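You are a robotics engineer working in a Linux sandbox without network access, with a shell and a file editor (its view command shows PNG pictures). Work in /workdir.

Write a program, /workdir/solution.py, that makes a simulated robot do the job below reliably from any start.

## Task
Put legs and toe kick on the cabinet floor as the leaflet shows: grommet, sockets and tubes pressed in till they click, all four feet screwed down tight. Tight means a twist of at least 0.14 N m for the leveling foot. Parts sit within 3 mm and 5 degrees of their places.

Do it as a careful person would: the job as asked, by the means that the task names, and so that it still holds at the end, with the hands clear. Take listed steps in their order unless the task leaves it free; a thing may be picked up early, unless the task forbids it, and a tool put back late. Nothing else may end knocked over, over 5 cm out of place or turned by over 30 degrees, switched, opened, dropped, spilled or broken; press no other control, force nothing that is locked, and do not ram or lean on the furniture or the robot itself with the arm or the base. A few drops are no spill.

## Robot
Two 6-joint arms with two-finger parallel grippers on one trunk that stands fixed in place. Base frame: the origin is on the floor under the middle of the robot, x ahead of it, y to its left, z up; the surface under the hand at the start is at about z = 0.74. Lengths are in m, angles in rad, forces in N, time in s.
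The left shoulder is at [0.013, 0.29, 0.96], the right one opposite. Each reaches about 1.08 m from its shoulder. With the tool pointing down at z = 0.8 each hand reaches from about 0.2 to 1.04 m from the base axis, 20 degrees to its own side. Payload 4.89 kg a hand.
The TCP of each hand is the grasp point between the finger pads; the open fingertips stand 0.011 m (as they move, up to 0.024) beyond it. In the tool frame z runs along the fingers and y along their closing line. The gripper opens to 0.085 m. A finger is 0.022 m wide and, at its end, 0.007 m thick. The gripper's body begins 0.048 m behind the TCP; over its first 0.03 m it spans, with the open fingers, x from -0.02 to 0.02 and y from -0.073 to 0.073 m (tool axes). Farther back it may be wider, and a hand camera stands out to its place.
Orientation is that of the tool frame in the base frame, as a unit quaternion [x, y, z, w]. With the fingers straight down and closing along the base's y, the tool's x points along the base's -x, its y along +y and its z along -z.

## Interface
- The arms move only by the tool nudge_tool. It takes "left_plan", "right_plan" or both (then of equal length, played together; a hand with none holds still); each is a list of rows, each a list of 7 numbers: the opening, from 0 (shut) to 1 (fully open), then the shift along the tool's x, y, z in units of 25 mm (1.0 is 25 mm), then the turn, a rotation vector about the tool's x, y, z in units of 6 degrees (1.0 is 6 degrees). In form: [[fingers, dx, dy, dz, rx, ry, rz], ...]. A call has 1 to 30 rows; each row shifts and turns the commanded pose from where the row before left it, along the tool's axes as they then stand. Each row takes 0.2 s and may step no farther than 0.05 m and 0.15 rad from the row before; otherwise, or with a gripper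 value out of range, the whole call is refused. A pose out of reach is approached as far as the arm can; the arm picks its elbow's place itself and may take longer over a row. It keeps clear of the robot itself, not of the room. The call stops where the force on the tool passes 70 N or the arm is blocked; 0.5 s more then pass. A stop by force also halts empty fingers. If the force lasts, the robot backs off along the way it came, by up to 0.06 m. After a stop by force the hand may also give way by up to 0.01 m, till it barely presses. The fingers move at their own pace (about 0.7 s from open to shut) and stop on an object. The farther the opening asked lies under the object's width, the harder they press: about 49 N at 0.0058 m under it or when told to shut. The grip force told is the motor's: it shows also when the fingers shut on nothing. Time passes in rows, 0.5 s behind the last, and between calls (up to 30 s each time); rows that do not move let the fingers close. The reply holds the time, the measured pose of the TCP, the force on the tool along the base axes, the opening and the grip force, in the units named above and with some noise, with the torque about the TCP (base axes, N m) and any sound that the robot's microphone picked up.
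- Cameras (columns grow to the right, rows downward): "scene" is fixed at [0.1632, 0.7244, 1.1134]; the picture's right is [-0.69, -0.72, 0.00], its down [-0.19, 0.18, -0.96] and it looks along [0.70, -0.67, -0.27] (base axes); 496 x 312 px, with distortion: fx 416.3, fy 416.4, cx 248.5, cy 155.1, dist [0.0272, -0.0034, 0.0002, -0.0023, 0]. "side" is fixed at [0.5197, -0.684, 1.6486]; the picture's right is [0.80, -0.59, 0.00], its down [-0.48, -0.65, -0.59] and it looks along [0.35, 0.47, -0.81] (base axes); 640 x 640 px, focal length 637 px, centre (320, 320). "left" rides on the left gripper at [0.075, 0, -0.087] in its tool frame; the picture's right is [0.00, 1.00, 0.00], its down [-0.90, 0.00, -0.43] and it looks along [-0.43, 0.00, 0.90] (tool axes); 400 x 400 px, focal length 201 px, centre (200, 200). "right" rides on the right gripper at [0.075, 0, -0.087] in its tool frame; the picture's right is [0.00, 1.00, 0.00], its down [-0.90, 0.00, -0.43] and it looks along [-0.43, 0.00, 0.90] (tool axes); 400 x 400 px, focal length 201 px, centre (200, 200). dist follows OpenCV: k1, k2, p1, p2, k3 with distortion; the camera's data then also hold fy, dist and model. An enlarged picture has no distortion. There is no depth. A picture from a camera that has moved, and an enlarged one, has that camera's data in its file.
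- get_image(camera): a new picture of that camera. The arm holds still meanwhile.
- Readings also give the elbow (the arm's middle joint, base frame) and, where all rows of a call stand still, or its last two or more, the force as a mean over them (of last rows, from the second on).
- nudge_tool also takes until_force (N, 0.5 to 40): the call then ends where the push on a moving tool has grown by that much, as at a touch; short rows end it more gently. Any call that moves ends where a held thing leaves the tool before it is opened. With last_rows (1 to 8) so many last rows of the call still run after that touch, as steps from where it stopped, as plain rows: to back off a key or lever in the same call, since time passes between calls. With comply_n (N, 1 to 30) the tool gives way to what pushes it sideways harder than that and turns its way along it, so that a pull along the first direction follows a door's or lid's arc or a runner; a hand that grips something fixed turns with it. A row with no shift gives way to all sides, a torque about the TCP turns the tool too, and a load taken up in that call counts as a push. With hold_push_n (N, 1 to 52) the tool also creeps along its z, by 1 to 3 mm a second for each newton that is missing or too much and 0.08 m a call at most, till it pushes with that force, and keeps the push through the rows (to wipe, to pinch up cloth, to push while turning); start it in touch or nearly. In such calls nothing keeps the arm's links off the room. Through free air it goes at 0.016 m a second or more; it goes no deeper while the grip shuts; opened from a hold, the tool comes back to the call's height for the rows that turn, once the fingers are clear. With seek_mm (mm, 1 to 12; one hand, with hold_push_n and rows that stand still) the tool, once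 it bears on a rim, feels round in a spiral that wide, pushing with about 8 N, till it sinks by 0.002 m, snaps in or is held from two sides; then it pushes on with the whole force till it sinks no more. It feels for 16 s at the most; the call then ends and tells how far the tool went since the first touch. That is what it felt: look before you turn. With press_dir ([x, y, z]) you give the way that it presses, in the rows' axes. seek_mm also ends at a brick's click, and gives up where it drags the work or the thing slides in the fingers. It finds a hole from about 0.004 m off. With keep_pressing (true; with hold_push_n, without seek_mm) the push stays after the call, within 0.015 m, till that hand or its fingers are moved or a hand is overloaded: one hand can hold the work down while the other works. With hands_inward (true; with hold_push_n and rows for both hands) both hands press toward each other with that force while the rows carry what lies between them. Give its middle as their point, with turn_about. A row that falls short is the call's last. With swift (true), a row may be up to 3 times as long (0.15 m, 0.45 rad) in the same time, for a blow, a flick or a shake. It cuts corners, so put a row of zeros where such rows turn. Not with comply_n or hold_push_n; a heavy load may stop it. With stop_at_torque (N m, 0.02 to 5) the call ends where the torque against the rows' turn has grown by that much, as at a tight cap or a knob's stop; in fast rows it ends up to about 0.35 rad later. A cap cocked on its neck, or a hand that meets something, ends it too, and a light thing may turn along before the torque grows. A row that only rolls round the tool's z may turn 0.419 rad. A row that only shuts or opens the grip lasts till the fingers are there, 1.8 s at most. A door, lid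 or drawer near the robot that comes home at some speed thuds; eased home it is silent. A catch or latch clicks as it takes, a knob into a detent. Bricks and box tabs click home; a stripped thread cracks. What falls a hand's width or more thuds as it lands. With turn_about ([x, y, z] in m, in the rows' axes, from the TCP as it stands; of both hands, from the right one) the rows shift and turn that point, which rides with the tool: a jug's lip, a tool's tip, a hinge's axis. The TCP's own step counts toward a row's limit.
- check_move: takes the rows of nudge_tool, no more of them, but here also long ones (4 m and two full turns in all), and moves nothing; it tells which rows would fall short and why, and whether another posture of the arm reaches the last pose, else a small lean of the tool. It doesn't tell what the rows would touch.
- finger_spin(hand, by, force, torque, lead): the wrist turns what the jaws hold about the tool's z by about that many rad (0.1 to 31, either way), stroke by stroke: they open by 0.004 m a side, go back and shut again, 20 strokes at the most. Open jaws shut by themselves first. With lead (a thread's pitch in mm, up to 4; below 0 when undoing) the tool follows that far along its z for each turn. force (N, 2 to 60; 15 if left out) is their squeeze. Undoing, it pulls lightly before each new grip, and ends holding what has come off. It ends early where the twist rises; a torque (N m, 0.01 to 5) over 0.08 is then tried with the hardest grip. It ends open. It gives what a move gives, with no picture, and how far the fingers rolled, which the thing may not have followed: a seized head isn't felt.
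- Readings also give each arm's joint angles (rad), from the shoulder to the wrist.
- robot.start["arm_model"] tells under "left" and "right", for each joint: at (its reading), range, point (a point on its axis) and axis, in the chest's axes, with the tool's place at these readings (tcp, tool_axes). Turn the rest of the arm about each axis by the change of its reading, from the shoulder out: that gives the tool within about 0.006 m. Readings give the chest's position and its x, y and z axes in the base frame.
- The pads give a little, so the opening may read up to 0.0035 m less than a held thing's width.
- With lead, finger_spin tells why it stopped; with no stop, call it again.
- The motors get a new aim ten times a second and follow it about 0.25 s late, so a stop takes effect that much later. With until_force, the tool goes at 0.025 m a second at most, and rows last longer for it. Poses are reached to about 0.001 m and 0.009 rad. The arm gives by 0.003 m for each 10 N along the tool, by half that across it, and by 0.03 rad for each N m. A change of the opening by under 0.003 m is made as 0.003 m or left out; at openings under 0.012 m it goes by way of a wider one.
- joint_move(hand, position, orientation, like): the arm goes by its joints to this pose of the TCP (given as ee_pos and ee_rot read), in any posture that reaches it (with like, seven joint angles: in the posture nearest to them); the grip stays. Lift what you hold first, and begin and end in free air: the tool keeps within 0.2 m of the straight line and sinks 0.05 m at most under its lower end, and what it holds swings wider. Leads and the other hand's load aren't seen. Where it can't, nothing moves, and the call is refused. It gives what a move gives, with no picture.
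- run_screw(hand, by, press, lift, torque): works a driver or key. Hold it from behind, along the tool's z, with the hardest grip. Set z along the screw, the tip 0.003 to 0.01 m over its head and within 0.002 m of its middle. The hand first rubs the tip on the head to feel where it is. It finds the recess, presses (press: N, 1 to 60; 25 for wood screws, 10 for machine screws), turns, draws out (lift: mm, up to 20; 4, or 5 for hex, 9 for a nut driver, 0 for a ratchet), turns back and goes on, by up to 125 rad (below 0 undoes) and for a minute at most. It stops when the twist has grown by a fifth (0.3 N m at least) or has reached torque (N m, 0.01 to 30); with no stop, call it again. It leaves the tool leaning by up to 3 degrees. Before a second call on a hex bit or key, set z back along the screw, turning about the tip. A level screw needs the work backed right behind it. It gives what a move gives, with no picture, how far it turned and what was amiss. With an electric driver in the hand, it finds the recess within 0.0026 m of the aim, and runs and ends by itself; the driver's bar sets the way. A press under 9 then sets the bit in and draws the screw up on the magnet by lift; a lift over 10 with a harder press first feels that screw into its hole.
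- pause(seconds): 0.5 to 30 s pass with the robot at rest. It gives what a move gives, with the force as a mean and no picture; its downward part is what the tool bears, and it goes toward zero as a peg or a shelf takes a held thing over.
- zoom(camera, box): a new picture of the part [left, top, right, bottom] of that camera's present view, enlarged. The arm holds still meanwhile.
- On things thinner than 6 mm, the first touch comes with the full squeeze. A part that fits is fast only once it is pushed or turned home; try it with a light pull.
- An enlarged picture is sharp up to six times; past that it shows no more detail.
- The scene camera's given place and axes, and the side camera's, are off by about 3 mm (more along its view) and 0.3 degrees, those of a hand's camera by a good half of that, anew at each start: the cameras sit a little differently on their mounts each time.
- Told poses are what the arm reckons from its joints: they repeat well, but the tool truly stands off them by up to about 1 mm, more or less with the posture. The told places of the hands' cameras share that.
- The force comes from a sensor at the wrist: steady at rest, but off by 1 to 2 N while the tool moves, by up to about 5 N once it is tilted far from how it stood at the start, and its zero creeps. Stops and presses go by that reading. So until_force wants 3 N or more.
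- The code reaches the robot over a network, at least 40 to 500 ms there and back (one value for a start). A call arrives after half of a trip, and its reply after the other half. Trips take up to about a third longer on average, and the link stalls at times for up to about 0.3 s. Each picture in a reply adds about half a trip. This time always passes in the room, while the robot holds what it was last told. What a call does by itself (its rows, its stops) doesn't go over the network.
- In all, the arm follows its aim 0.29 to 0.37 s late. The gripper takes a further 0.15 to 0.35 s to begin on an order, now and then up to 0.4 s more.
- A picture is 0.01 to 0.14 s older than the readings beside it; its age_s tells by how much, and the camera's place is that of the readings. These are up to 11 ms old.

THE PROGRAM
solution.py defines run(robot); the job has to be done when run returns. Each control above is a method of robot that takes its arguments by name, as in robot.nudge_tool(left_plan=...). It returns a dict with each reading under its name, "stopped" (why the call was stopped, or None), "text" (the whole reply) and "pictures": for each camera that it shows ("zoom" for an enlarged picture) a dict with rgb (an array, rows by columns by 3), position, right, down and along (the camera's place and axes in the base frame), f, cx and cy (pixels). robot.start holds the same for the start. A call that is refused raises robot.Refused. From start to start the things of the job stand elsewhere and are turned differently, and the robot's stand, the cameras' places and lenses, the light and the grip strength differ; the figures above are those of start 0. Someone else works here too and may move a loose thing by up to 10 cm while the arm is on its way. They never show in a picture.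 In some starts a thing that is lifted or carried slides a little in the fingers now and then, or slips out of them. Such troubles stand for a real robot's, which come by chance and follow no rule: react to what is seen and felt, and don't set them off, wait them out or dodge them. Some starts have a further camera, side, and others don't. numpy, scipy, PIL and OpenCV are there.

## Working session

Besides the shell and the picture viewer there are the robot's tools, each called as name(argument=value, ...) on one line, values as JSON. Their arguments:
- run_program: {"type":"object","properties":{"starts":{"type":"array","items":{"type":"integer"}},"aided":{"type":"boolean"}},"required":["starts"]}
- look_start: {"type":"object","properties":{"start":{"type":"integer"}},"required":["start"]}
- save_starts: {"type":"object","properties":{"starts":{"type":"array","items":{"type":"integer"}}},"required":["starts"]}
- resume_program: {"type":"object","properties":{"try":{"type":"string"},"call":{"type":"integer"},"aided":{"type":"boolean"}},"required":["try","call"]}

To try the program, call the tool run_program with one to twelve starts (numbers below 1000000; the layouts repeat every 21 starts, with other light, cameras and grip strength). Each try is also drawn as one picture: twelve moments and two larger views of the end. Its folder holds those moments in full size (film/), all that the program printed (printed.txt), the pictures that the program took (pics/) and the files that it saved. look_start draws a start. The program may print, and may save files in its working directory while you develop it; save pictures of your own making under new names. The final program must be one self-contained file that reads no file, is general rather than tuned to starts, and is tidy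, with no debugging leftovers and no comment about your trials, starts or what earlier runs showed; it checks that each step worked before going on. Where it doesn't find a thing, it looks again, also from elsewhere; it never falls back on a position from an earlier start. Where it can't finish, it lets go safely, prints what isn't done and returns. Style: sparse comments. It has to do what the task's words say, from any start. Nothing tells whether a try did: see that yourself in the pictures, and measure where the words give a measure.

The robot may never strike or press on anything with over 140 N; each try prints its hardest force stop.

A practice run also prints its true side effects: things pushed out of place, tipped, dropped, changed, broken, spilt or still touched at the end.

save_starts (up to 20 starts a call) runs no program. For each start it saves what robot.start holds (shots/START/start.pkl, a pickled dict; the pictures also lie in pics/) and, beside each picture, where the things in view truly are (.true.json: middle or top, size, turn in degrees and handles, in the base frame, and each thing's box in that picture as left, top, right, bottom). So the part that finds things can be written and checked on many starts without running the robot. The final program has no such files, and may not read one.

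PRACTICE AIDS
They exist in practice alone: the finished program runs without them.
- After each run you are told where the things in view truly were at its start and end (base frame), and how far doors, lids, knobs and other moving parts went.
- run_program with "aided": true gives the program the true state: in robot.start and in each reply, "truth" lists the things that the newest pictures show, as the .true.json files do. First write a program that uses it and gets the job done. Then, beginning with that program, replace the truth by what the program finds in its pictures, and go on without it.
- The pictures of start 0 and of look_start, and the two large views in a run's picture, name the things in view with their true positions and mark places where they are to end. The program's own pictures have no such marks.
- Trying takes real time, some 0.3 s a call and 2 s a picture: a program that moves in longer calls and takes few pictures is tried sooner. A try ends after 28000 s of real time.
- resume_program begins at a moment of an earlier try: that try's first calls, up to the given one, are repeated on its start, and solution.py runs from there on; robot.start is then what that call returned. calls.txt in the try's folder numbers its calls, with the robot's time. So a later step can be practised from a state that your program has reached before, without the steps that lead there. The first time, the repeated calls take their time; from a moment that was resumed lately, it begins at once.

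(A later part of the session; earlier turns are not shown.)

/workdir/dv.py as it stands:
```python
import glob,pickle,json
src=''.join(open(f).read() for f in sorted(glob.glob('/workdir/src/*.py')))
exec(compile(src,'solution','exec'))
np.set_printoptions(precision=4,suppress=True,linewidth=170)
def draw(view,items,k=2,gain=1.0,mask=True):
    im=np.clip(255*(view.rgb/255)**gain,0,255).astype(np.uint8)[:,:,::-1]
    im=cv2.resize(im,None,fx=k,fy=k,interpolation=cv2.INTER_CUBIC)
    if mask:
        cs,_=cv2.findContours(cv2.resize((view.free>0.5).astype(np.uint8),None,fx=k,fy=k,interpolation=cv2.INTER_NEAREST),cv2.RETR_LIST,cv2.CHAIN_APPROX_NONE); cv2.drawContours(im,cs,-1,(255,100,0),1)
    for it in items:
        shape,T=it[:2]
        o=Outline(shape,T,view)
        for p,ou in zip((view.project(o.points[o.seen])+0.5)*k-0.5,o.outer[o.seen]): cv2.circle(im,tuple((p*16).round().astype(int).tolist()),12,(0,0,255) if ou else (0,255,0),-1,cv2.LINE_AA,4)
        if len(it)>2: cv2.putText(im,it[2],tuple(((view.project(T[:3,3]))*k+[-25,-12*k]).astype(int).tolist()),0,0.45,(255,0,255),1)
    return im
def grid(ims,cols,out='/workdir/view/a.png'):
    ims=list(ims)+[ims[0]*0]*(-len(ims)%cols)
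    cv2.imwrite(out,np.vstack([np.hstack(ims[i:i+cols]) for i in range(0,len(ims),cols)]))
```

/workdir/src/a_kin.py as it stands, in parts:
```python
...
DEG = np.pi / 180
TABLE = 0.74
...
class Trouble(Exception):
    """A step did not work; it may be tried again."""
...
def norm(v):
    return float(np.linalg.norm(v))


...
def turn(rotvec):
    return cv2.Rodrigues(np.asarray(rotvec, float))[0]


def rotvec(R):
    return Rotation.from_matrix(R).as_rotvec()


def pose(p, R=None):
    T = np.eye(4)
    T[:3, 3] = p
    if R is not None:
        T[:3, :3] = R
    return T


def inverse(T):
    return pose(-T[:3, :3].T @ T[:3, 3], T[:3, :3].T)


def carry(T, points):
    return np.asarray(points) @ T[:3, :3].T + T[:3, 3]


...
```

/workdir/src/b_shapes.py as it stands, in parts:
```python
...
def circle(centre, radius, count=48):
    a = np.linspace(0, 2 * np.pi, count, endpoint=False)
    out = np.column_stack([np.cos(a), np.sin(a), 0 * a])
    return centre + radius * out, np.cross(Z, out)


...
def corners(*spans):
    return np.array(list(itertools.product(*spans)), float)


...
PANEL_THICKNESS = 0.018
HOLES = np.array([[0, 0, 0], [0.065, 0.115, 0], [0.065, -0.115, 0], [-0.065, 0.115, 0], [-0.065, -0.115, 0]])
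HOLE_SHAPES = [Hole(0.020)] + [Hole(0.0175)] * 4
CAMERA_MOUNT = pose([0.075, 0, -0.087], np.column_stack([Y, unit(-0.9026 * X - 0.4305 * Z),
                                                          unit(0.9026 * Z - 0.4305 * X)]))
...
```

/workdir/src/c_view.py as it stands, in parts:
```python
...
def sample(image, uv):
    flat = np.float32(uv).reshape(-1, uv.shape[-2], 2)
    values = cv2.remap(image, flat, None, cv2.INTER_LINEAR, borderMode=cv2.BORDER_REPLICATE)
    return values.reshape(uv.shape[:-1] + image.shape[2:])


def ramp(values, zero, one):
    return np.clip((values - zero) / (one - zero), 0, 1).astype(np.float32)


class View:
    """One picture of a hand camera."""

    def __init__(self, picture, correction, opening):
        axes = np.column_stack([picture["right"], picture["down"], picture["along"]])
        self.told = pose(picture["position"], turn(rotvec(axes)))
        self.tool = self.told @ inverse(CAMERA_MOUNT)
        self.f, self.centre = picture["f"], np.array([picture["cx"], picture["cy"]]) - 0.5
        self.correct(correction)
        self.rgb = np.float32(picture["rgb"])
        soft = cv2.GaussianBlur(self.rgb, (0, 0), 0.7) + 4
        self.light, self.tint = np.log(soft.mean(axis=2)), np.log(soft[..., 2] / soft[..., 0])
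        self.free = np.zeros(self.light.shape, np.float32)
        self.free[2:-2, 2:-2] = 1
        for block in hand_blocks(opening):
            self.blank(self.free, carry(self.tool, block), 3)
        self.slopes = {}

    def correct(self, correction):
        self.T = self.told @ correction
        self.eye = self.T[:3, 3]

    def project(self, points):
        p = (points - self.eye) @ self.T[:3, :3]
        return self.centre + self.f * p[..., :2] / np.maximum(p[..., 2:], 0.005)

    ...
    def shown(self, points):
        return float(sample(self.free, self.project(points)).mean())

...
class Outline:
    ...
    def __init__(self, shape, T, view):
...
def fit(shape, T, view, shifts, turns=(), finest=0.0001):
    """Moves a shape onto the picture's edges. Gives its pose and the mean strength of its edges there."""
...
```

run_program(starts=[2,3,4,5,7,9,10,13,16,18], aided=true)

```text
start 2: the program ran to its end; ended at 82 s after 56 calls; force stops 0; side effects: none; picture: runs/009_start2/film.png
truly, at the start (base frame, m): toe kick board middle [0.903, 0.248, 0.785], turned -2.0 degrees; pipe grommet middle [1.064, -0.345, 0.751], turned 81.0 degrees; leg socket middle [0.98, -0.257, 0.759], turned 179.0 degrees; leg socket middle [0.702, -0.019, 0.759], turned 32.0 degrees; leg socket middle [0.802, -0.248, 0.759], turned 7.0 degrees; leg socket middle [0.889, -0.267, 0.759], turned 162.0 degrees; leg tube middle [0.678, -0.122, 0.755], turned 30.0 degrees; leg tube middle [0.712, -0.229, 0.755], turned -48.0 degrees; leg tube middle [0.942, -0.417, 0.755], turned -32.0 degrees; leg tube middle [0.77, -0.476, 0.755], turned -122.0 degrees; leveling foot middle [0.702, 0.119, 0.758], turned -31.0 degrees; leveling foot middle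 [0.762, 0.365, 0.758], turned 140.0 degrees; leveling foot middle [0.757, 0.474, 0.758], turned 120.0 degrees; leveling foot middle [0.95, 0.409, 0.758], turned -65.0 degrees; slotted rest middle [0.902, 0.221, 0.754], turned -2.0 degrees; cabinet floor panel middle [0.875, 0.0, 0.749], turned -90.0 degrees
truly, at the end (base frame, m): toe kick board middle [0.903, 0.248, 0.785], turned -2.0 degrees; pipe grommet middle [1.064, -0.345, 0.751], turned 81.0 degrees; leg socket middle [0.98, -0.257, 0.759], turned 179.0 degrees; leg socket middle [0.702, -0.019, 0.759], turned 32.0 degrees; leg socket middle [0.802, -0.248, 0.759], turned 7.0 degrees; leg socket middle [0.889, -0.267, 0.759], turned 162.0 degrees; leg tube middle [0.678, -0.122, 0.755], turned 30.0 degrees; leg tube middle [0.712, -0.229, 0.755], turned -48.0 degrees; leg tube middle [0.942, -0.417, 0.755], turned -32.0 degrees; leg tube middle [0.77, -0.476, 0.755], turned -122.0 degrees; leveling foot middle [0.702, 0.119, 0.758], turned -31.0 degrees; leveling foot middle [0.762, 0.365, 0.758], turned 140.0 degrees; leveling foot middle [0.757, 0.474, 0.758], turned 120.0 degrees; leveling foot middle [0.95, 0.409, 0.758], turned -65.0 degrees

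start 3: the program ran to its end; ended at 76 s after 56 calls; force stops 0; side effects: none; picture: runs/009_start3/film.png
truly, at the start (base frame, m): toe kick board middle [0.866, 0.195, 0.785], turned -5.0 degrees; pipe grommet middle [0.982, -0.49, 0.751], turned 33.0 degrees; leg socket middle [0.72, -0.316, 0.759], turned -121.0 degrees; leg socket middle [0.705, -0.16, 0.759], turned -99.0 degrees; leg socket middle [0.913, -0.263, 0.759], turned 78.0 degrees; leg socket middle [0.819, -0.289, 0.759], turned 43.0 degrees; leg tube middle [0.772, -0.451, 0.755], turned -172.0 degrees; leg tube middle [0.926, -0.36, 0.755], turned -80.0 degrees; leg tube middle [0.834, -0.577, 0.755], turned -52.0 degrees; leg tube middle [0.848, -0.385, 0.755], turned 39.0 degrees; leveling foot middle [0.736, 0.415, 0.758], turned -147.0 degrees; leveling foot middle [0.778, 0.311, 0.758], turned 37.0 degrees; leveling foot middle [0.893, 0.301, 0.758], turned 34.0 degrees; leveling foot middle [1.064, 0.358, 0.758], turned -19.0 degrees; slotted rest middle [0.863, 0.168, 0.754], turned -5.0 degrees
truly, at the end (base frame, m): toe kick board middle [0.866, 0.195, 0.785], turned -5.0 degrees; pipe grommet middle [0.982, -0.49, 0.751], turned 33.0 degrees; leg socket middle [0.72, -0.316, 0.759], turned -121.0 degrees; leg socket middle [0.705, -0.16, 0.759], turned -99.0 degrees; leg socket middle [0.913, -0.263, 0.759], turned 78.0 degrees; leg socket middle [0.819, -0.289, 0.759], turned 43.0 degrees; leg tube middle [0.772, -0.451, 0.755], turned -172.0 degrees; leg tube middle [0.926, -0.36, 0.755], turned -80.0 degrees; leg tube middle [0.834, -0.577, 0.755], turned -52.0 degrees; leg tube middle [0.848, -0.385, 0.755], turned 39.0 degrees; leveling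 foot middle [0.736, 0.415, 0.758], turned -147.0 degrees; leveling foot middle [0.778, 0.311, 0.758], turned 37.0 degrees; leveling foot middle [0.893, 0.301, 0.758], turned 34.0 degrees; leveling foot middle [1.064, 0.358, 0.758], turned -19.0 degrees

start 4: the program ran to its end; ended at 70 s after 56 calls; force stops 0; side effects: none; picture: runs/009_start4/film.png
truly, at the start (base frame, m): toe kick board middle [0.856, 0.253, 0.785], turned -2.0 degrees; pipe grommet middle [0.924, -0.507, 0.751], turned -48.0 degrees; leg socket middle [0.662, -0.428, 0.759], turned -68.0 degrees; leg socket middle [0.81, -0.271, 0.759], turned -95.0 degrees; leg socket middle [0.703, -0.126, 0.759], turned 156.0 degrees; leg socket middle [0.891, -0.343, 0.759], turned 85.0 degrees; leg tube middle [0.681, -0.317, 0.755], turned 105.0 degrees; leg tube middle [0.761, -0.352, 0.755], turned -22.0 degrees; leg tube middle [0.771, -0.403, 0.755], turned -36.0 degrees; leg tube middle [0.929, -0.245, 0.755], turned 138.0 degrees; leveling foot middle [0.806, 0.498, 0.758], turned -166.0 degrees; leveling foot middle [0.704, 0.347, 0.758], turned -165.0 degrees; leveling foot middle [0.985, 0.345, 0.758], turned -24.0 degrees; leveling foot middle [0.975, 0.508, 0.758], turned 39.0 degrees; slotted rest middle [0.855, 0.227, 0.754], turned -2.0 degrees
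truly, at the end (base frame, m): toe kick board middle [0.856, 0.253, 0.785], turned -2.0 degrees; pipe grommet middle [0.924, -0.507, 0.751], turned -48.0 degrees; leg socket middle [0.662, -0.428, 0.759], turned -68.0 degrees; leg socket middle [0.81, -0.271, 0.759], turned -95.0 degrees; leg socket middle [0.703, -0.126, 0.759], turned 156.0 degrees; leg socket middle [0.891, -0.343, 0.759], turned 85.0 degrees; leg tube middle [0.681, -0.317, 0.755], turned 105.0 degrees; leg tube middle [0.761, -0.352, 0.755], turned -22.0 degrees; leg tube middle [0.771, -0.403, 0.755], turned -36.0 degrees; leg tube middle [0.929, -0.245, 0.755], turned 138.0 degrees; leveling foot middle [0.806, 0.498, 0.758], turned -166.0 degrees; leveling foot middle [0.704, 0.347, 0.758], turned -165.0 degrees; leveling foot middle [0.985, 0.345, 0.758], turned -24.0 degrees; leveling foot middle [0.975, 0.508, 0.758], turned 39.0 degrees; slotted rest middle [0.855, 0.227, 0.754], turned -2.0 degrees

start 5: the program ran to its end; ended at 79 s after 56 calls; force stops 0; side effects: none; picture: runs/009_start5/film.png
truly, at the start (base frame, m): toe kick board middle [0.882, 0.197, 0.785], turned 4.0 degrees; pipe grommet middle [0.721, -0.49, 0.751], turned 88.0 degrees; leg socket middle [0.946, -0.506, 0.759], turned -114.0 degrees; leg socket middle [0.856, -0.285, 0.759], turned 162.0 degrees; leg socket middle [0.964, -0.262, 0.759], turned -146.0 degrees; leg socket middle [0.709, -0.236, 0.759], turned -95.0 degrees; leg tube middle [0.819, -0.354, 0.755], turned 179.0 degrees; leg tube middle [1.088, -0.435, 0.755], turned -45.0 degrees; leg tube middle [0.974, -0.372, 0.755], turned 32.0 degrees; leg tube middle [0.825, -0.464, 0.755], turned -101.0 degrees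; leveling foot middle [0.872, 0.462, 0.758], turned 177.0 degrees; leveling foot middle [0.751, 0.446, 0.758], turned -96.0 degrees; leveling foot middle [0.902, 0.301, 0.758], turned 76.0 degrees; leveling foot middle [1.108, 0.347, 0.758], turned -153.0 degrees; slotted rest middle [0.884, 0.171, 0.754], turned 4.0 degrees
truly, at the end (base frame, m): toe kick board middle [0.882, 0.197, 0.785], turned 4.0 degrees; pipe grommet middle [0.721, -0.49, 0.751], turned 88.0 degrees; leg socket middle [0.946, -0.506, 0.759], turned -114.0 degrees; leg socket middle [0.856, -0.285, 0.759], turned 162.0 degrees; leg socket middle [0.964, -0.262, 0.759], turned -146.0 degrees; leg socket middle [0.709, -0.236, 0.759], turned -95.0 degrees; leg tube middle [0.819, -0.354, 0.755], turned 179.0 degrees; leg tube middle [1.088, -0.435, 0.755], turned -45.0 degrees; leg tube middle [0.974, -0.372, 0.755], turned 32.0 degrees; leg tube middle [0.825, -0.464, 0.755], turned -101.0 degrees; leveling foot middle [0.872, 0.462, 0.758], turned 177.0 degrees; leveling foot middle [0.751, 0.446, 0.758], turned -96.0 degrees; leveling foot middle [0.902, 0.301, 0.758], turned 76.0 degrees; leveling foot middle [1.108, 0.347, 0.758], turned -153.0 degrees

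start 7: the program ran to its end; ended at 99 s after 56 calls; force stops 0; side effects: none; picture: runs/009_start7/film.png
truly, at the start (base frame, m): toe kick board middle [0.777, 0.312, 0.785], turned -9.0 degrees; pipe grommet middle [0.651, -0.318, 0.751], turned 42.0 degrees; leg socket middle [0.654, -0.219, 0.759], turned -67.0 degrees; leg socket middle [0.771, -0.328, 0.759], turned -107.0 degrees; leg socket middle [0.879, -0.309, 0.759], turned -3.0 degrees; leg socket middle [1.002, -0.387, 0.759], turned -122.0 degrees; leg tube middle [0.737, -0.447, 0.755], turned -67.0 degrees; leg tube middle [0.814, -0.204, 0.755], turned 172.0 degrees; leg tube middle [0.981, -0.187, 0.755], turned 85.0 degrees; leg tube middle [0.959, -0.539, 0.755], turned 149.0 degrees; leveling foot middle [0.741, 0.422, 0.758], turned 87.0 degrees; leveling foot middle [0.632, 0.106, 0.758], turned -129.0 degrees; leveling foot middle [1.002, 0.21, 0.758], turned -22.0 degrees; leveling foot middle [0.958, 0.517, 0.758], turned -7.0 degrees; slotted rest middle [0.773, 0.286, 0.754], turned -9.0 degrees
truly, at the end (base frame, m): toe kick board middle [0.777, 0.312, 0.785], turned -9.0 degrees; pipe grommet middle [0.651, -0.318, 0.751], turned 42.0 degrees; leg socket middle [0.654, -0.219, 0.759], turned -67.0 degrees; leg socket middle [0.771, -0.328, 0.759], turned -107.0 degrees; leg socket middle [0.879, -0.309, 0.759], turned -3.0 degrees; leg socket middle [1.002, -0.387, 0.759], turned -122.0 degrees; leg tube middle [0.737, -0.447, 0.755], turned -67.0 degrees; leg tube middle [0.814, -0.204, 0.755], turned 172.0 degrees; leg tube middle [0.981, -0.187, 0.755], turned 85.0 degrees; leg tube middle [0.959, -0.539, 0.755], turned 149.0 degrees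; leveling foot middle [0.741, 0.422, 0.758], turned 87.0 degrees; leveling foot middle [0.632, 0.106, 0.758], turned -129.0 degrees; leveling foot middle [1.002, 0.21, 0.758], turned -22.0 degrees; leveling foot middle [0.958, 0.517, 0.758], turned -7.0 degrees; slotted rest middle [0.773, 0.286, 0.754], turned -9.0 degrees

start 9: the program ran to its end; ended at 72 s after 56 calls; force stops 0; side effects: none; picture: runs/009_start9/film.png
truly, at the start (base frame, m): toe kick board middle [0.805, 0.321, 0.785], turned 0.0 degrees; pipe grommet middle [0.953, -0.269, 0.751], turned -119.0 degrees; leg socket middle [0.643, -0.089, 0.759], turned 39.0 degrees; leg socket middle [0.65, 0.035, 0.759], turned 40.0 degrees; leg socket middle [0.841, -0.315, 0.759], turned -113.0 degrees; leg socket middle [0.695, -0.396, 0.759], turned 128.0 degrees; leg tube middle [0.811, -0.388, 0.755], turned 175.0 degrees; leg tube middle [0.68, -0.285, 0.755], turned 154.0 degrees; leg tube middle [0.838, -0.174, 0.755], turned 45.0 degrees; leg tube middle [1.048, -0.43, 0.755], turned 156.0 degrees; leveling foot middle [0.915, 0.522, 0.758], turned 100.0 degrees; leveling foot middle [0.762, 0.43, 0.758], turned -124.0 degrees; leveling foot middle [0.881, 0.413, 0.758], turned 126.0 degrees; leveling foot middle [0.657, 0.51, 0.758], turned -115.0 degrees; slotted rest middle [0.805, 0.295, 0.754], turned 0.0 degrees
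truly, at the end (base frame, m): toe kick board middle [0.805, 0.321, 0.785], turned 0.0 degrees; pipe grommet middle [0.953, -0.269, 0.751], turned -119.0 degrees; leg socket middle [0.643, -0.089, 0.759], turned 39.0 degrees; leg socket middle [0.65, 0.035, 0.759], turned 40.0 degrees; leg socket middle [0.841, -0.315, 0.759], turned -113.0 degrees; leg socket middle [0.695, -0.396, 0.759], turned 128.0 degrees; leg tube middle [0.811, -0.388, 0.755], turned 175.0 degrees; leg tube middle [0.68, -0.285, 0.755], turned 154.0 degrees; leg tube middle [0.838, -0.174, 0.755], turned 45.0 degrees; leg tube middle [1.048, -0.43, 0.755], turned 156.0 degrees; leveling foot middle [0.915, 0.522, 0.758], turned 100.0 degrees; leveling foot middle [0.762, 0.43, 0.758], turned -124.0 degrees; leveling foot middle [0.881, 0.413, 0.758], turned 126.0 degrees; leveling foot middle [0.657, 0.51, 0.758], turned -115.0 degrees; slotted rest middle [0.805, 0.295, 0.754], turned 0.0 degrees

start 10: the program ran to its end; ended at 71 s after 56 calls; force stops 0; side effects: none; picture: runs/009_start10/film.png
truly, at the start (base frame, m): toe kick board middle [0.797, 0.146, 0.785], turned -7.0 degrees; pipe grommet middle [0.975, -0.469, 0.751], turned 75.0 degrees; leg socket middle [0.755, -0.515, 0.759], turned -137.0 degrees; leg socket middle [0.7, -0.336, 0.759], turned 86.0 degrees; leg socket middle [0.65, -0.234, 0.759], turned -124.0 degrees; leg socket middle [0.904, -0.313, 0.759], turned 115.0 degrees; leg tube middle [0.651, -0.134, 0.755], turned 33.0 degrees; leg tube middle [0.673, -0.476, 0.755], turned -106.0 degrees; leg tube middle [0.973, -0.581, 0.755], turned -143.0 degrees; leg tube middle [0.842, -0.406, 0.755], turned 167.0 degrees;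 leveling foot middle [0.822, 0.373, 0.758], turned 26.0 degrees; leveling foot middle [0.94, 0.304, 0.758], turned 87.0 degrees; leveling foot middle [0.77, 0.249, 0.758], turned -101.0 degrees; leveling foot middle [1.013, 0.237, 0.758], turned 86.0 degrees; slotted rest middle [0.794, 0.12, 0.754], turned -7.0 degrees; cabinet floor panel middle [0.825, -0.1, 0.749], turned -90.0 degrees
truly, at the end (base frame, m): toe kick board middle [0.797, 0.146, 0.785], turned -7.0 degrees; pipe grommet middle [0.975, -0.469, 0.751], turned 75.0 degrees; leg socket middle [0.755, -0.515, 0.759], turned -137.0 degrees; leg socket middle [0.7, -0.336, 0.759], turned 86.0 degrees; leg socket middle [0.65, -0.234, 0.759], turned -124.0 degrees; leg socket middle [0.904, -0.313, 0.759], turned 115.0 degrees; leg tube middle [0.651, -0.134, 0.755], turned 33.0 degrees; leg tube middle [0.673, -0.476, 0.755], turned -106.0 degrees; leg tube middle [0.973, -0.581, 0.755], turned -143.0 degrees; leg tube middle [0.842, -0.406, 0.755], turned 167.0 degrees; leveling foot middle [0.822, 0.373, 0.758], turned 26.0 degrees; leveling foot middle [0.94, 0.304, 0.758], turned 87.0 degrees; leveling foot middle [0.77, 0.249, 0.758], turned -101.0 degrees; leveling foot middle [1.013, 0.237, 0.758], turned 86.0 degrees

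start 13: the program ran to its end; ended at 89 s after 56 calls; force stops 0; side effects: none; picture: runs/009_start13/film.png
truly, at the start (base frame, m): toe kick board middle [0.781, 0.199, 0.785], turned 4.0 degrees; pipe grommet middle [0.835, -0.386, 0.751], turned 168.0 degrees; leg socket middle [0.64, -0.447, 0.759], turned -13.0 degrees; leg socket middle [0.665, -0.264, 0.759], turned 175.0 degrees; leg socket middle [0.859, -0.285, 0.759], turned 130.0 degrees; leg socket middle [1.016, -0.238, 0.759], turned 84.0 degrees; leg tube middle [0.736, -0.512, 0.755], turned 126.0 degrees; leg tube middle [0.921, -0.472, 0.755], turned -35.0 degrees; leg tube middle [0.616, -0.324, 0.755], turned -174.0 degrees; leg tube middle [0.944, -0.366, 0.755], turned 10.0 degrees; leveling foot middle [0.94, 0.381, 0.758], turned 23.0 degrees; leveling foot middle [0.855, 0.319, 0.758], turned -75.0 degrees; leveling foot middle [0.842, 0.445, 0.758], turned -61.0 degrees; leveling foot middle [1.004, 0.26, 0.758], turned 31.0 degrees; slotted rest middle [0.783, 0.173, 0.754], turned 4.0 degrees; cabinet floor panel middle [0.825, -0.05, 0.749], turned -90.0 degrees
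truly, at the end (base frame, m): toe kick board middle [0.781, 0.199, 0.785], turned 4.0 degrees; pipe grommet middle [0.835, -0.386, 0.751], turned 168.0 degrees; leg socket middle [0.64, -0.447, 0.759], turned -13.0 degrees; leg socket middle [0.665, -0.264, 0.759], turned 175.0 degrees; leg socket middle [0.859, -0.285, 0.759], turned 130.0 degrees; leg socket middle [1.016, -0.238, 0.759], turned 84.0 degrees; leg tube middle [0.736, -0.512, 0.755], turned 126.0 degrees; leg tube middle [0.921, -0.472, 0.755], turned -35.0 degrees; leg tube middle [0.616, -0.324, 0.755], turned -174.0 degrees; leg tube middle [0.944, -0.366, 0.755], turned 10.0 degrees; leveling foot middle [0.94, 0.381, 0.758], turned 23.0 degrees; leveling foot middle [0.855, 0.319, 0.758], turned -75.0 degrees; leveling foot middle [0.842, 0.445, 0.758], turned -61.0 degrees; leveling foot middle [1.004, 0.26, 0.758], turned 31.0 degrees; slotted rest middle [0.783, 0.173, 0.754], turned 4.0 degrees

start 16: the program ran to its end; ended at 76 s after 56 calls; force stops 0; side effects: none; picture: runs/009_start16/film.png
truly, at the start (base frame, m): toe kick board middle [0.835, 0.255, 0.785], turned 10.0 degrees; pipe grommet middle [0.679, -0.215, 0.751], turned 30.0 degrees; leg socket middle [0.859, -0.342, 0.759], turned -63.0 degrees; leg socket middle [0.651, -0.128, 0.759], turned 154.0 degrees; leg socket middle [0.644, 0.048, 0.759], turned -106.0 degrees; leg socket middle [0.975, -0.217, 0.759], turned 127.0 degrees; leg tube middle [0.636, -0.397, 0.755], turned 7.0 degrees; leg tube middle [0.941, -0.454, 0.755], turned -77.0 degrees; leg tube middle [0.811, -0.456, 0.755], turned 36.0 degrees; leg tube middle [0.989, -0.104, 0.755], turned -108.0 degrees; leveling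 foot middle [0.839, 0.454, 0.758], turned -46.0 degrees; leveling foot middle [0.666, 0.479, 0.758], turned -124.0 degrees; leveling foot middle [0.742, 0.388, 0.758], turned 26.0 degrees; leveling foot middle [1.02, 0.456, 0.758], turned 168.0 degrees; slotted rest middle [0.839, 0.229, 0.754], turned 10.0 degrees
truly, at the end (base frame, m): toe kick board middle [0.835, 0.255, 0.785], turned 10.0 degrees; pipe grommet middle [0.679, -0.215, 0.751], turned 30.0 degrees; leg socket middle [0.859, -0.342, 0.759], turned -63.0 degrees; leg socket middle [0.651, -0.128, 0.759], turned 154.0 degrees; leg socket middle [0.644, 0.048, 0.759], turned -106.0 degrees; leg socket middle [0.975, -0.217, 0.759], turned 127.0 degrees; leg tube middle [0.636, -0.397, 0.755], turned 7.0 degrees; leg tube middle [0.941, -0.454, 0.755], turned -77.0 degrees; leg tube middle [0.811, -0.456, 0.755], turned 36.0 degrees; leg tube middle [0.989, -0.104, 0.755], turned -108.0 degrees; leveling foot middle [0.839, 0.454, 0.758], turned -46.0 degrees; leveling foot middle [0.666, 0.479, 0.758], turned -124.0 degrees; leveling foot middle [0.742, 0.388, 0.758], turned 26.0 degrees; leveling foot middle [1.02, 0.456, 0.758], turned 168.0 degrees; slotted rest middle [0.839, 0.229, 0.754], turned 10.0 degrees

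start 18: the program ran to its end; ended at 72 s after 56 calls; force stops 0; side effects: none; picture: runs/009_start18/film.png
truly, at the start (base frame, m): toe kick board middle [0.81, 0.287, 0.785], turned 2.0 degrees; pipe grommet middle [0.662, -0.289, 0.751], turned 96.0 degrees; leg socket middle [0.632, -0.204, 0.759], turned -169.0 degrees; leg socket middle [0.841, -0.186, 0.759], turned 40.0 degrees; leg socket middle [0.743, -0.278, 0.759], turned 16.0 degrees; leg socket middle [1.019, -0.259, 0.759], turned -95.0 degrees; leg tube middle [0.75, -0.38, 0.755], turned 163.0 degrees; leg tube middle [0.952, -0.401, 0.755], turned -176.0 degrees; leg tube middle [0.874, -0.314, 0.755], turned -173.0 degrees; leg tube middle [0.978, -0.167, 0.755], turned 162.0 degrees; leveling foot middle [0.65, 0.2, 0.758], turned -103.0 degrees; leveling foot middle [0.732, 0.393, 0.758], turned 79.0 degrees; leveling foot middle [0.822, 0.431, 0.758], turned 13.0 degrees; leveling foot middle [0.902, 0.445, 0.758], turned 11.0 degrees; slotted rest middle [0.811, 0.261, 0.754], turned 2.0 degrees; cabinet floor panel middle [0.826, 0.05, 0.749], turned -90.0 degrees
truly, at the end (base frame, m): toe kick board middle [0.81, 0.287, 0.785], turned 2.0 degrees; pipe grommet middle [0.662, -0.289, 0.751], turned 96.0 degrees; leg socket middle [0.632, -0.204, 0.759], turned -169.0 degrees; leg socket middle [0.841, -0.186, 0.759], turned 40.0 degrees; leg socket middle [0.743, -0.278, 0.759], turned 16.0 degrees; leg socket middle [1.019, -0.259, 0.759], turned -95.0 degrees; leg tube middle [0.75, -0.38, 0.755], turned 163.0 degrees; leg tube middle [0.952, -0.401, 0.755], turned -176.0 degrees; leg tube middle [0.874, -0.314, 0.755], turned -173.0 degrees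; leg tube middle [0.978, -0.167, 0.755], turned 162.0 degrees; leveling foot middle [0.65, 0.2, 0.758], turned -103.0 degrees; leveling foot middle [0.732, 0.393, 0.758], turned 79.0 degrees; leveling foot middle [0.822, 0.431, 0.758], turned 13.0 degrees; leveling foot middle [0.902, 0.445, 0.758], turned 11.0 degrees; slotted rest middle [0.811, 0.261, 0.754], turned 2.0 degrees
```

```bash
ls /workdir/runs
```

```text
003_start0
004_start0
005_start0
006_start0
007_start0
008_start0
009_start10
009_start13
009_start16
009_start18
009_start2
009_start3
009_start4
009_start5
009_start7
009_start9
```

```bash
cd /workdir; cat runs/009_start*/printed.txt | sort | uniq -c; python3 - <<'E'
from dv import *
for s in (2,7):
    L=pickle.load(open(f'runs/009_start{s}/log.pkl','rb'))
    for e in L['err'][1]: print(e)
    print()
L=pickle.load(open(f'runs/009_start5/log.pkl','rb'))
grid([e['pic']['rgb'][:,:,::-1] for e in L['log']],5)
print(len(L['log']))
E
```

```text
('go', 6, array([ 0.  , -0.4 ,  0.2 ,  0.11,  0.  ,  0.  ]))
('go', 6, array([-0.2 ,  0.1 ,  0.1 ,  0.01, -0.06, -0.11]))
('go', 9, array([ 0.  , -0.1 ,  0.1 ,  0.11, -0.23,  0.23]))
('go', 4, array([ 0.81, -0.53,  1.14,  0.11,  0.  ,  0.11]))
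('go', 12, array([ 0.69, -0.37, -0.36,  0.16, -0.  , -0.16]))
('go', 11, array([-0.26, -0.64, -0.15, -0.01, -0.34, -0.01]))
('go', 10, array([ 0.  ,  0.19,  0.37, -0.09, -0.07,  0.23]))
('go', 15, array([ 0.46, -0.  , -0.18, -0.2 ,  0.04, -0.16]))
('go', 11, array([ 0.08, -0.73, -0.26,  0.16,  0.01, -0.02]))
('go', 13, array([ 0.5 , -0.3 , -0.7 ,  0.11,  0.  ,  0.  ]))
('zero', 1, array([ 0.5 , -0.2 , -0.5 ,  0.11,  0.  ,  0.  ]))
('zero', 1, array([ 0.6 , -0.2 , -0.5 ,  0.11,  0.  ,  0.  ]))
('zero', 1, array([ 0.6 , -0.2 , -0.5 ,  0.11,  0.  ,  0.  ]))
('tiny', 1, array([ 0.1 , -0.2 , -0.5 ,  0.11,  0.  ,  0.  ]))
('tiny', 1, array([ 0.4 ,  0.4 , -0.5 ,  0.11,  0.  ,  0.  ]))
('tiny', 1, array([ 0.3 , -0.4 , -0.5 ,  0.11,  0.  ,  0.  ]))
('down', 1, array([ 0.1 , -0.4 ,  0.2 ,  0.11,  0.11,  0.  ]))
('down', 1, array([ 0.2 , -0.5 ,  0.  ,  0.11,  0.11,  0.  ]))
('down', 1, array([ 0.1 , -0.3 , -0.5 ,  0.11,  0.11,  0.  ]))

('go', 4, array([ 0.3 , -0.1 ,  0.  ,  0.11,  0.11, -0.11]))
('go', 6, array([ 0.6 ,  0.5 , -0.1 , -0.1 ,  0.3 , -0.13]))
('go', 9, array([-0.3 ,  0.4 , -0.4 , -0.23, -0.11,  0.11]))
('go', 5, array([-0.19,  0.5 , -0.26, -0.11,  0.  ,  0.11]))
('go', 12, array([-0.1 ,  0.61, -0.36,  0.  ,  0.  ,  0.16]))
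('go', 11, array([-0.36,  0.26, -0.05, -0.1 , -0.11, -0.03]))
('go', 10, array([-1.02,  0.59, -0.03, -0.05, -0.27,  0.03]))
('go', 15, array([-0.14,  0.3 , -0.28, -0.14,  0.04,  0.09]))
('go', 11, array([-0.59,  0.18,  0.04, -0.16, -0.01,  0.14]))
('go', 13, array([ 0.2 ,  0.2 ,  0.8 , -0.23,  0.11,  0.23]))
('zero', 1, array([ 0.3 ,  0.2 ,  1.  , -0.23,  0.11,  0.11]))
('zero', 1, array([ 0.3 ,  0.2 ,  1.  , -0.23,  0.11,  0.11]))
('zero', 1, array([ 0.3 ,  0.2 ,  1.  , -0.23,  0.11,  0.11]))
('tiny', 1, array([-0.2 ,  0.2 ,  1.  , -0.23,  0.11,  0.11]))
('tiny', 1, array([ 0.2 ,  0.6 ,  0.9 , -0.23,  0.11,  0.11]))
('tiny', 1, array([ 0.5 , -0.2 ,  1.  , -0.23,  0.11,  0.11]))
('down', 1, array([ 0.1 , -0.1 ,  1.1 , -0.23,  0.23,  0.11]))
('down', 1, array([ 0.2 ,  0.1 ,  1.  , -0.23,  0.23,  0.11]))
('down', 1, array([ 0.2 ,  0.  ,  1.4 , -0.23,  0.23,  0.11]))

18
```

View /workdir/view/a.png

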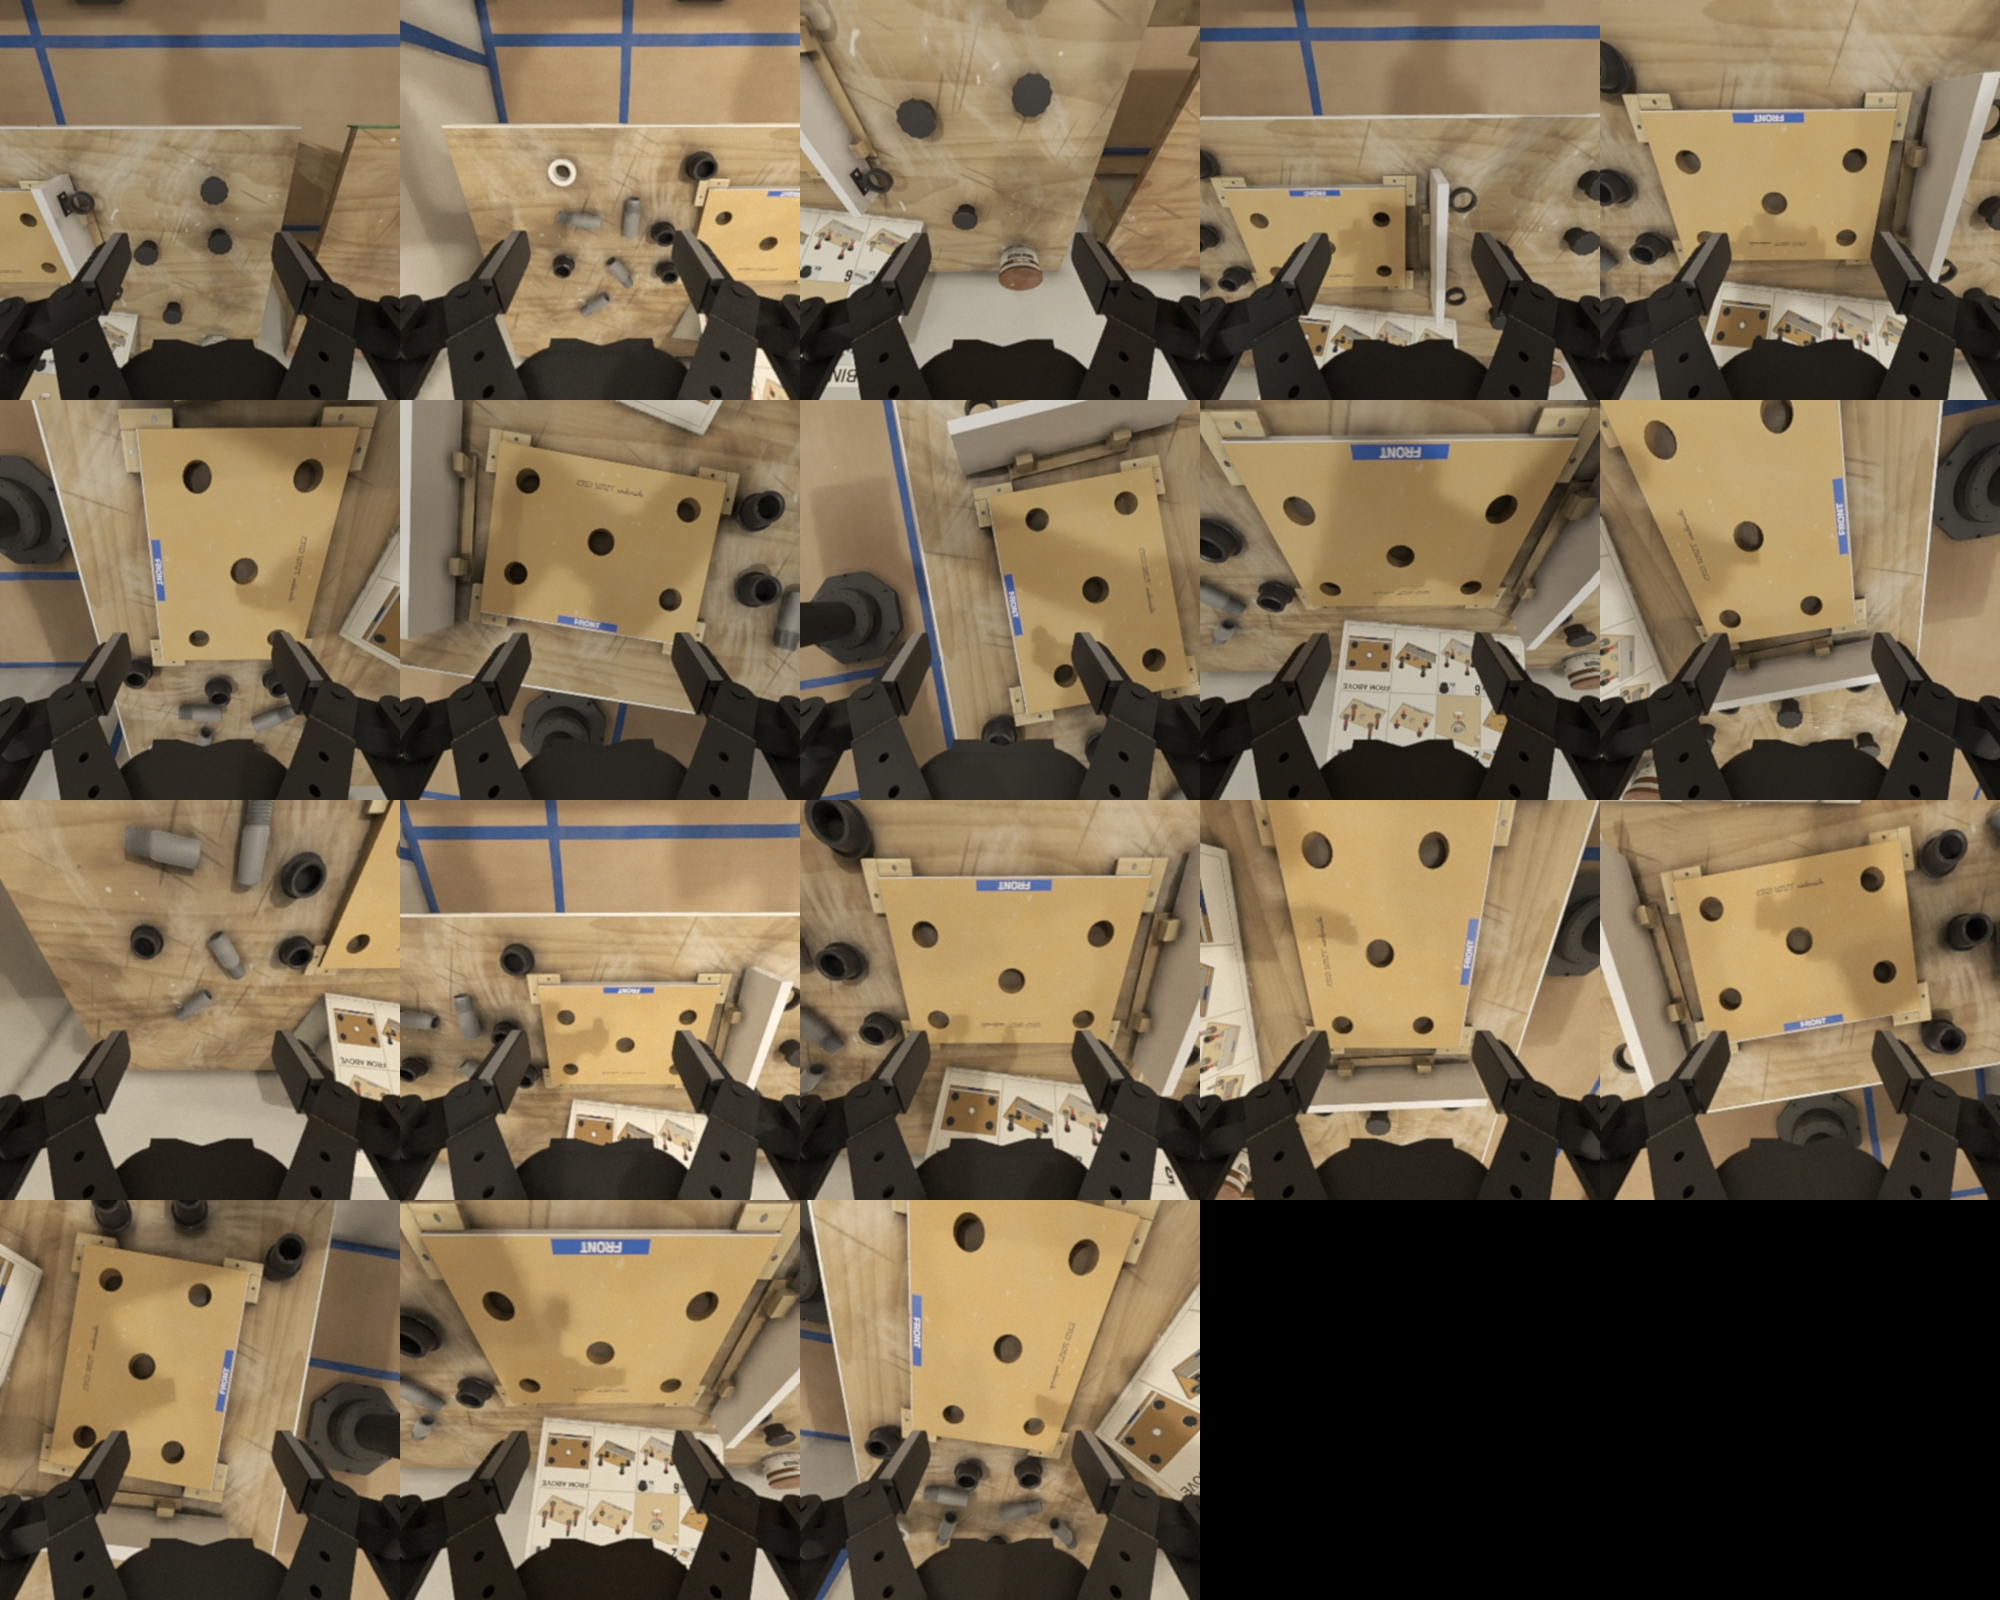

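```bash
cd /workdir; cat > src/d_panel.py <<'E'


def peaks(score, least, apart):
    found = np.argwhere((score > least) & (score == ndimage.maximum_filter(score, apart)))
    return found[np.argsort(-score[tuple(found.T)])]


def bench_grid(z, cell=0.002):
    return corners(np.arange(0.45, 1.3, cell), np.arange(-0.8, 0.8, cell), [z]).reshape(-1, round(1.6 / cell), 3)


def disc_mean(image, inner, outer):
    r = np.hypot(*np.mgrid[-outer:outer + 1, -outer:outer + 1])
    kernel = np.float32((r >= inner) & (r <= outer))
    return cv2.filter2D(image, -1, kernel / kernel.sum())


def find_panel(view):
    """The panel's frame, from its five holes and its blue tape: on the centre hole, x away from the front."""
    grid = bench_grid(TABLE + PANEL_THICKNESS)
    uv = view.project(grid)
    light = sample(view.light, uv)
    darkness = (disc_mean(light, 12, 15) - disc_mean(light, 0, 7)) * (disc_mean(sample(view.free, uv), 0, 8) > 0.9)
    spots = peaks(darkness, 0.2, 15)[:40]
    spots = grid[tuple(spots.T)]
    best, panel = 0, None
    for centre, corner in itertools.permutations(spots, 2):
        if abs(norm(corner - centre) - norm(HOLES[1])) > 0.006:
            continue
        for hole in HOLES[1:]:
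            T = pose(centre, turn(Z * (np.arctan2(*(corner - centre)[1::-1]) - np.arctan2(hole[1], hole[0]))))
            misses = np.linalg.norm(carry(T, HOLES)[:, None] - spots, axis=2).min(axis=1)
            tape, bare = [sample(view.tint, view.project(carry(T, corners([x], np.linspace(-0.04, 0.04, 9), [0])))).mean()
                          for x in (-0.116, -0.07)]
            score = ramp(misses, 0.014, 0.004).sum()
            if tape - bare > 0.4 and score > max(best, 3.4):
                best, panel = score, T
    return panel


def hole_sightings(view, panel):
    """Which holes a view shows whole, and where."""
    for hole, shape in zip(HOLES, HOLE_SHAPES):
        T = panel @ pose(hole)
        if view.shown(carry(T, circle(Z * 0, shape.radius + 0.006, 16)[0])) > 0.99:
            T, score = fit(shape, T, view, [0.008 * X, 0.008 * Y])
            if score > 0.8:
                yield hole, view.project(T[:3, 3])


def calibrate(views, panel):
    """Solves for the camera's true seat on its mount and the panel's place together."""
    sightings = [(view, *s) for view in views for s in hole_sightings(view, panel)]
    if len(sightings) < 12:
        raise Trouble("too few holes were seen to calibrate the camera")

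    def unpack(v):
        return pose(v[:3], turn(v[3:6])), pose(panel[:3, 3] + v[6:9], turn(v[9:]) @ panel[:3, :3])

    def residuals(v):
        correction, T = unpack(v)
        for view in views:
            view.correct(correction)
        misses = [(view.project(carry(T, hole)) - uv) / 0.3 for view, hole, uv in sightings]
        return np.r_[np.ravel(misses), v / [0.002, 0.002, 0.003, 0.004, 0.004, 0.004, 1, 1, 0.0007, 0.002, 0.002, 1]]

    solved = least_squares(residuals, np.zeros(12), loss="soft_l1", f_scale=2, x_scale=0.001)
    if np.median(np.abs(residuals(solved.x))) > 2.5:
        raise Trouble("the pictures of the panel disagree")
    calibrate.debug = (len(sightings), solved.fun[:-12].std()*0.3)
    return unpack(solved.x)
E
cat > t1.py <<'E'
from dv import *
import time
for s in (2,3,4,5,7,9,10,13,16,18):
    L=pickle.load(open(f'runs/009_start{s}/log.pkl','rb'))
    tp=[t for e in L['log'] for t in e['truth'] if 'panel' in t['name']][0]['centre']
    for h in ('left','right'):
        t=time.time()
        V=[View(e['pic'],np.eye(4),0.085) for e in L['log'] if e['cam']==h]
        Ps=[find_panel(v) for v in V]
        f=''.join('-' if P is None else ('+' if norm(P[:2,3]-tp[:2])<0.02 and P[0,0]>0.99 else '!') for P in Ps)
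        P=Ps[2] if Ps[2] is not None else Ps[3]
        C,T=calibrate(V[2:],P)
        print(s,h,f,'n,rms',calibrate.debug[0],round(calibrate.debug[1],2),'corr',(C[:3,3]*1000).round(1),(rotvec(C[:3,:3])/DEG).round(2),'panel',((T[:3,3]-tp)*1000).round(1),(rotvec(T[:3,:3])/DEG).round(2),round(time.time()-t,1))
E
python3 t1.py
```

```text
2 left --+++-+++ n,rms 28 0.08 corr [ 0.5 -0.3  2.7] [-0.14  0.01  0.03] panel [10.4 -1.   7.9] [-0.    0.05  0.04] 1.8
2 right --+++++++ n,rms 30 0.1 corr [ 0.1 -1.5 -1.3] [-0.07  0.1   0.24] panel [10.9 -0.4  9.6] [-0.02  0.   -0.01] 2.0
3 left ---++++++ n,rms 27 0.1 corr [1.1 0.5 0.2] [-0.1   0.08 -0.14] panel [ 9.1 -0.   8.7] [ 0.02 -0.01 -0.03] 1.8
3 right ---++++++ n,rms 29 0.08 corr [ 0.5 -1.2  0.4] [ 0.18  0.13 -0.02] panel [ 8.9 -1.   9.2] [-0.01 -0.02 -0.03] 1.8
4 left --+++++++ n,rms 29 0.08 corr [-0.5  0.8 -3.8] [-0.18  0.06 -0.22] panel [10.1 -1.1  8.9] [0.   0.01 0.1 ] 1.9
4 right --+++++++ n,rms 30 0.12 corr [-0.9  0.7  0.3] [-0.02  0.06  0.12] panel [10.3 -0.9  9.7] [ 0.04  0.04 -0.01] 1.7
5 left ---++++++ n,rms 27 0.09 corr [-0.7 -0.8  0.7] [0.06 0.06 0.19] panel [10.8  1.2  9.5] [-0.06  0.03  0.09] 1.7
5 right --++++-++ n,rms 28 0.08 corr [-0.3 -0.2  2.4] [-0.21 -0.15  0.14] panel [10.   0.3  9.3] [ 0.01  0.02 -0.08] 1.7
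7 left --+++++++ n,rms 33 0.08 corr [-2.7 -0.2 -3.2] [-0.01  0.   -0.13] panel [10.5 -1.   8. ] [0.02 0.01 0.02] 1.7
7 right --+++++++ n,rms 32 0.1 corr [ 0.8 -1.4  0.6] [ 0.08 -0.24 -0.09] panel [11.2 -0.5  9.4] [ 0.02  0.04 -0.07] 1.8
9 left --+++++++ n,rms 33 0.07 corr [-1.1 -1.5  1.4] [ 0.04  0.   -0.04] panel [8.6 0.2 8.4] [-0.01 -0.    0.07] 1.8
9 right ---++++++ n,rms 29 0.09 corr [ 1.3 -1.6  0.3] [ 0.06 -0.1   0.02] panel [ 8.2 -1.1  8.5] [-0.01  0.04  0.01] 1.8
10 left --+++-+++ n,rms 30 0.2 corr [0.6 0.4 1.6] [ 0.11  0.13 -0.25] panel [9.9 1.4 8.3] [0.05 0.04 0.18] 1.7
10 right ---++++++ n,rms 31 0.12 corr [-0.9  2.4  2.3] [-0.12 -0.05  0.03] panel [9.2 0.5 9.5] [ 0.05 -0.01 -0.19] 1.7
13 left ---++++++ n,rms 29 0.14 corr [ 0.   0.3 -0.9] [ 0.06 -0.09 -0.13] panel [ 9.2 -1.1  8.1] [-0.03  0.03  0.03] 1.6
13 right --+++++++ n,rms 33 0.09 corr [ 0.5 -1.1  1.3] [-0.06 -0.03  0.05] panel [10.3 -1.6  9.3] [ 0.01  0.02 -0.07] 1.6
16 left ---++-+++ n,rms 33 0.12 corr [-1.6 -1.   1.4] [ 0.05  0.12 -0.18] panel [9.7 0.3 8.6] [-0.03 -0.    0.08] 1.9
16 right --++++-++ n,rms 32 0.1 corr [-1.2  0.3 -0.2] [-0.1   0.04  0.03] panel [ 9.3 -0.5  8.7] [-0.02  0.01 -0.1 ] 1.9
18 left --+++++++ n,rms 33 0.09 corr [ 0.5 -1.3 -1.4] [-0.05  0.16 -0.06] panel [ 8.5 -0.2  8.6] [ 0.01 -0.02 -0.03] 1.8
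18 right ---++++++ n,rms 31 0.12 corr [ 1.8 -0.9 -0.1] [-0.11 -0.07  0.1 ] panel [ 8.7 -1.2  9.4] [-0.02  0.02 -0.06] 1.8
```

```bash
cd /workdir; python3 - <<'E'
import re
s=open('src/c_view.py').read()
s=s.replace('''    def __init__(self, picture, correction, opening):
        axes = np.column_stack([picture["right"], picture["down"], picture["along"]])
        self.told = pose(picture["position"], turn(rotvec(axes)))
        self.tool = self.told @ inverse(CAMERA_MOUNT)
''','''    def __init__(self, picture, tcp, opening, correction):
        axes = np.column_stack([picture["right"], picture["down"], picture["along"]])
        self.tool = pose(tcp, turn(rotvec(axes)) @ CAMERA_MOUNT[:3, :3].T)
''').replace("self.T = self.told @ correction","self.T = self.tool @ CAMERA_MOUNT @ correction")
open('src/c_view.py','w').write(s)
s=open('dv.py').read()
s+='''
def mk(e,C=np.eye(4)): return View(e['pic'],e['read'][e['cam']+'_ee_pos'],e['read'][e['cam']+'_gripper_width'],C)
'''
open('dv.py','w').write(s)
s=open('t1.py').read().replace("View(e['pic'],np.eye(4),0.085)","mk(e)").replace("import time","import time\nCAL={}").replace("        print(s,h","        CAL[s,h]=(C,T)\n        print(s,h")+"pickle.dump(CAL,open('cal.pkl','wb'))\n"
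open('t1.py','w').write(s)
E
python3 t1.py
```

```text
Traceback (most recent call last):
  File "/workdir/t1.py", line 9, in <module>
    V=[mk(e) for e in L['log'] if e['cam']==h]
       ~~^^^
  File "/workdir/dv.py", line 20, in mk
    def mk(e,C=np.eye(4)): return View(e['pic'],e['read'][e['cam']+'_ee_pos'],e['read'][e['cam']+'_gripper_width'],C)
                                                ~~~~~~~~~^^^^^^^^^^^^^^^^^^^^
KeyError: 'left_ee_pos'
```

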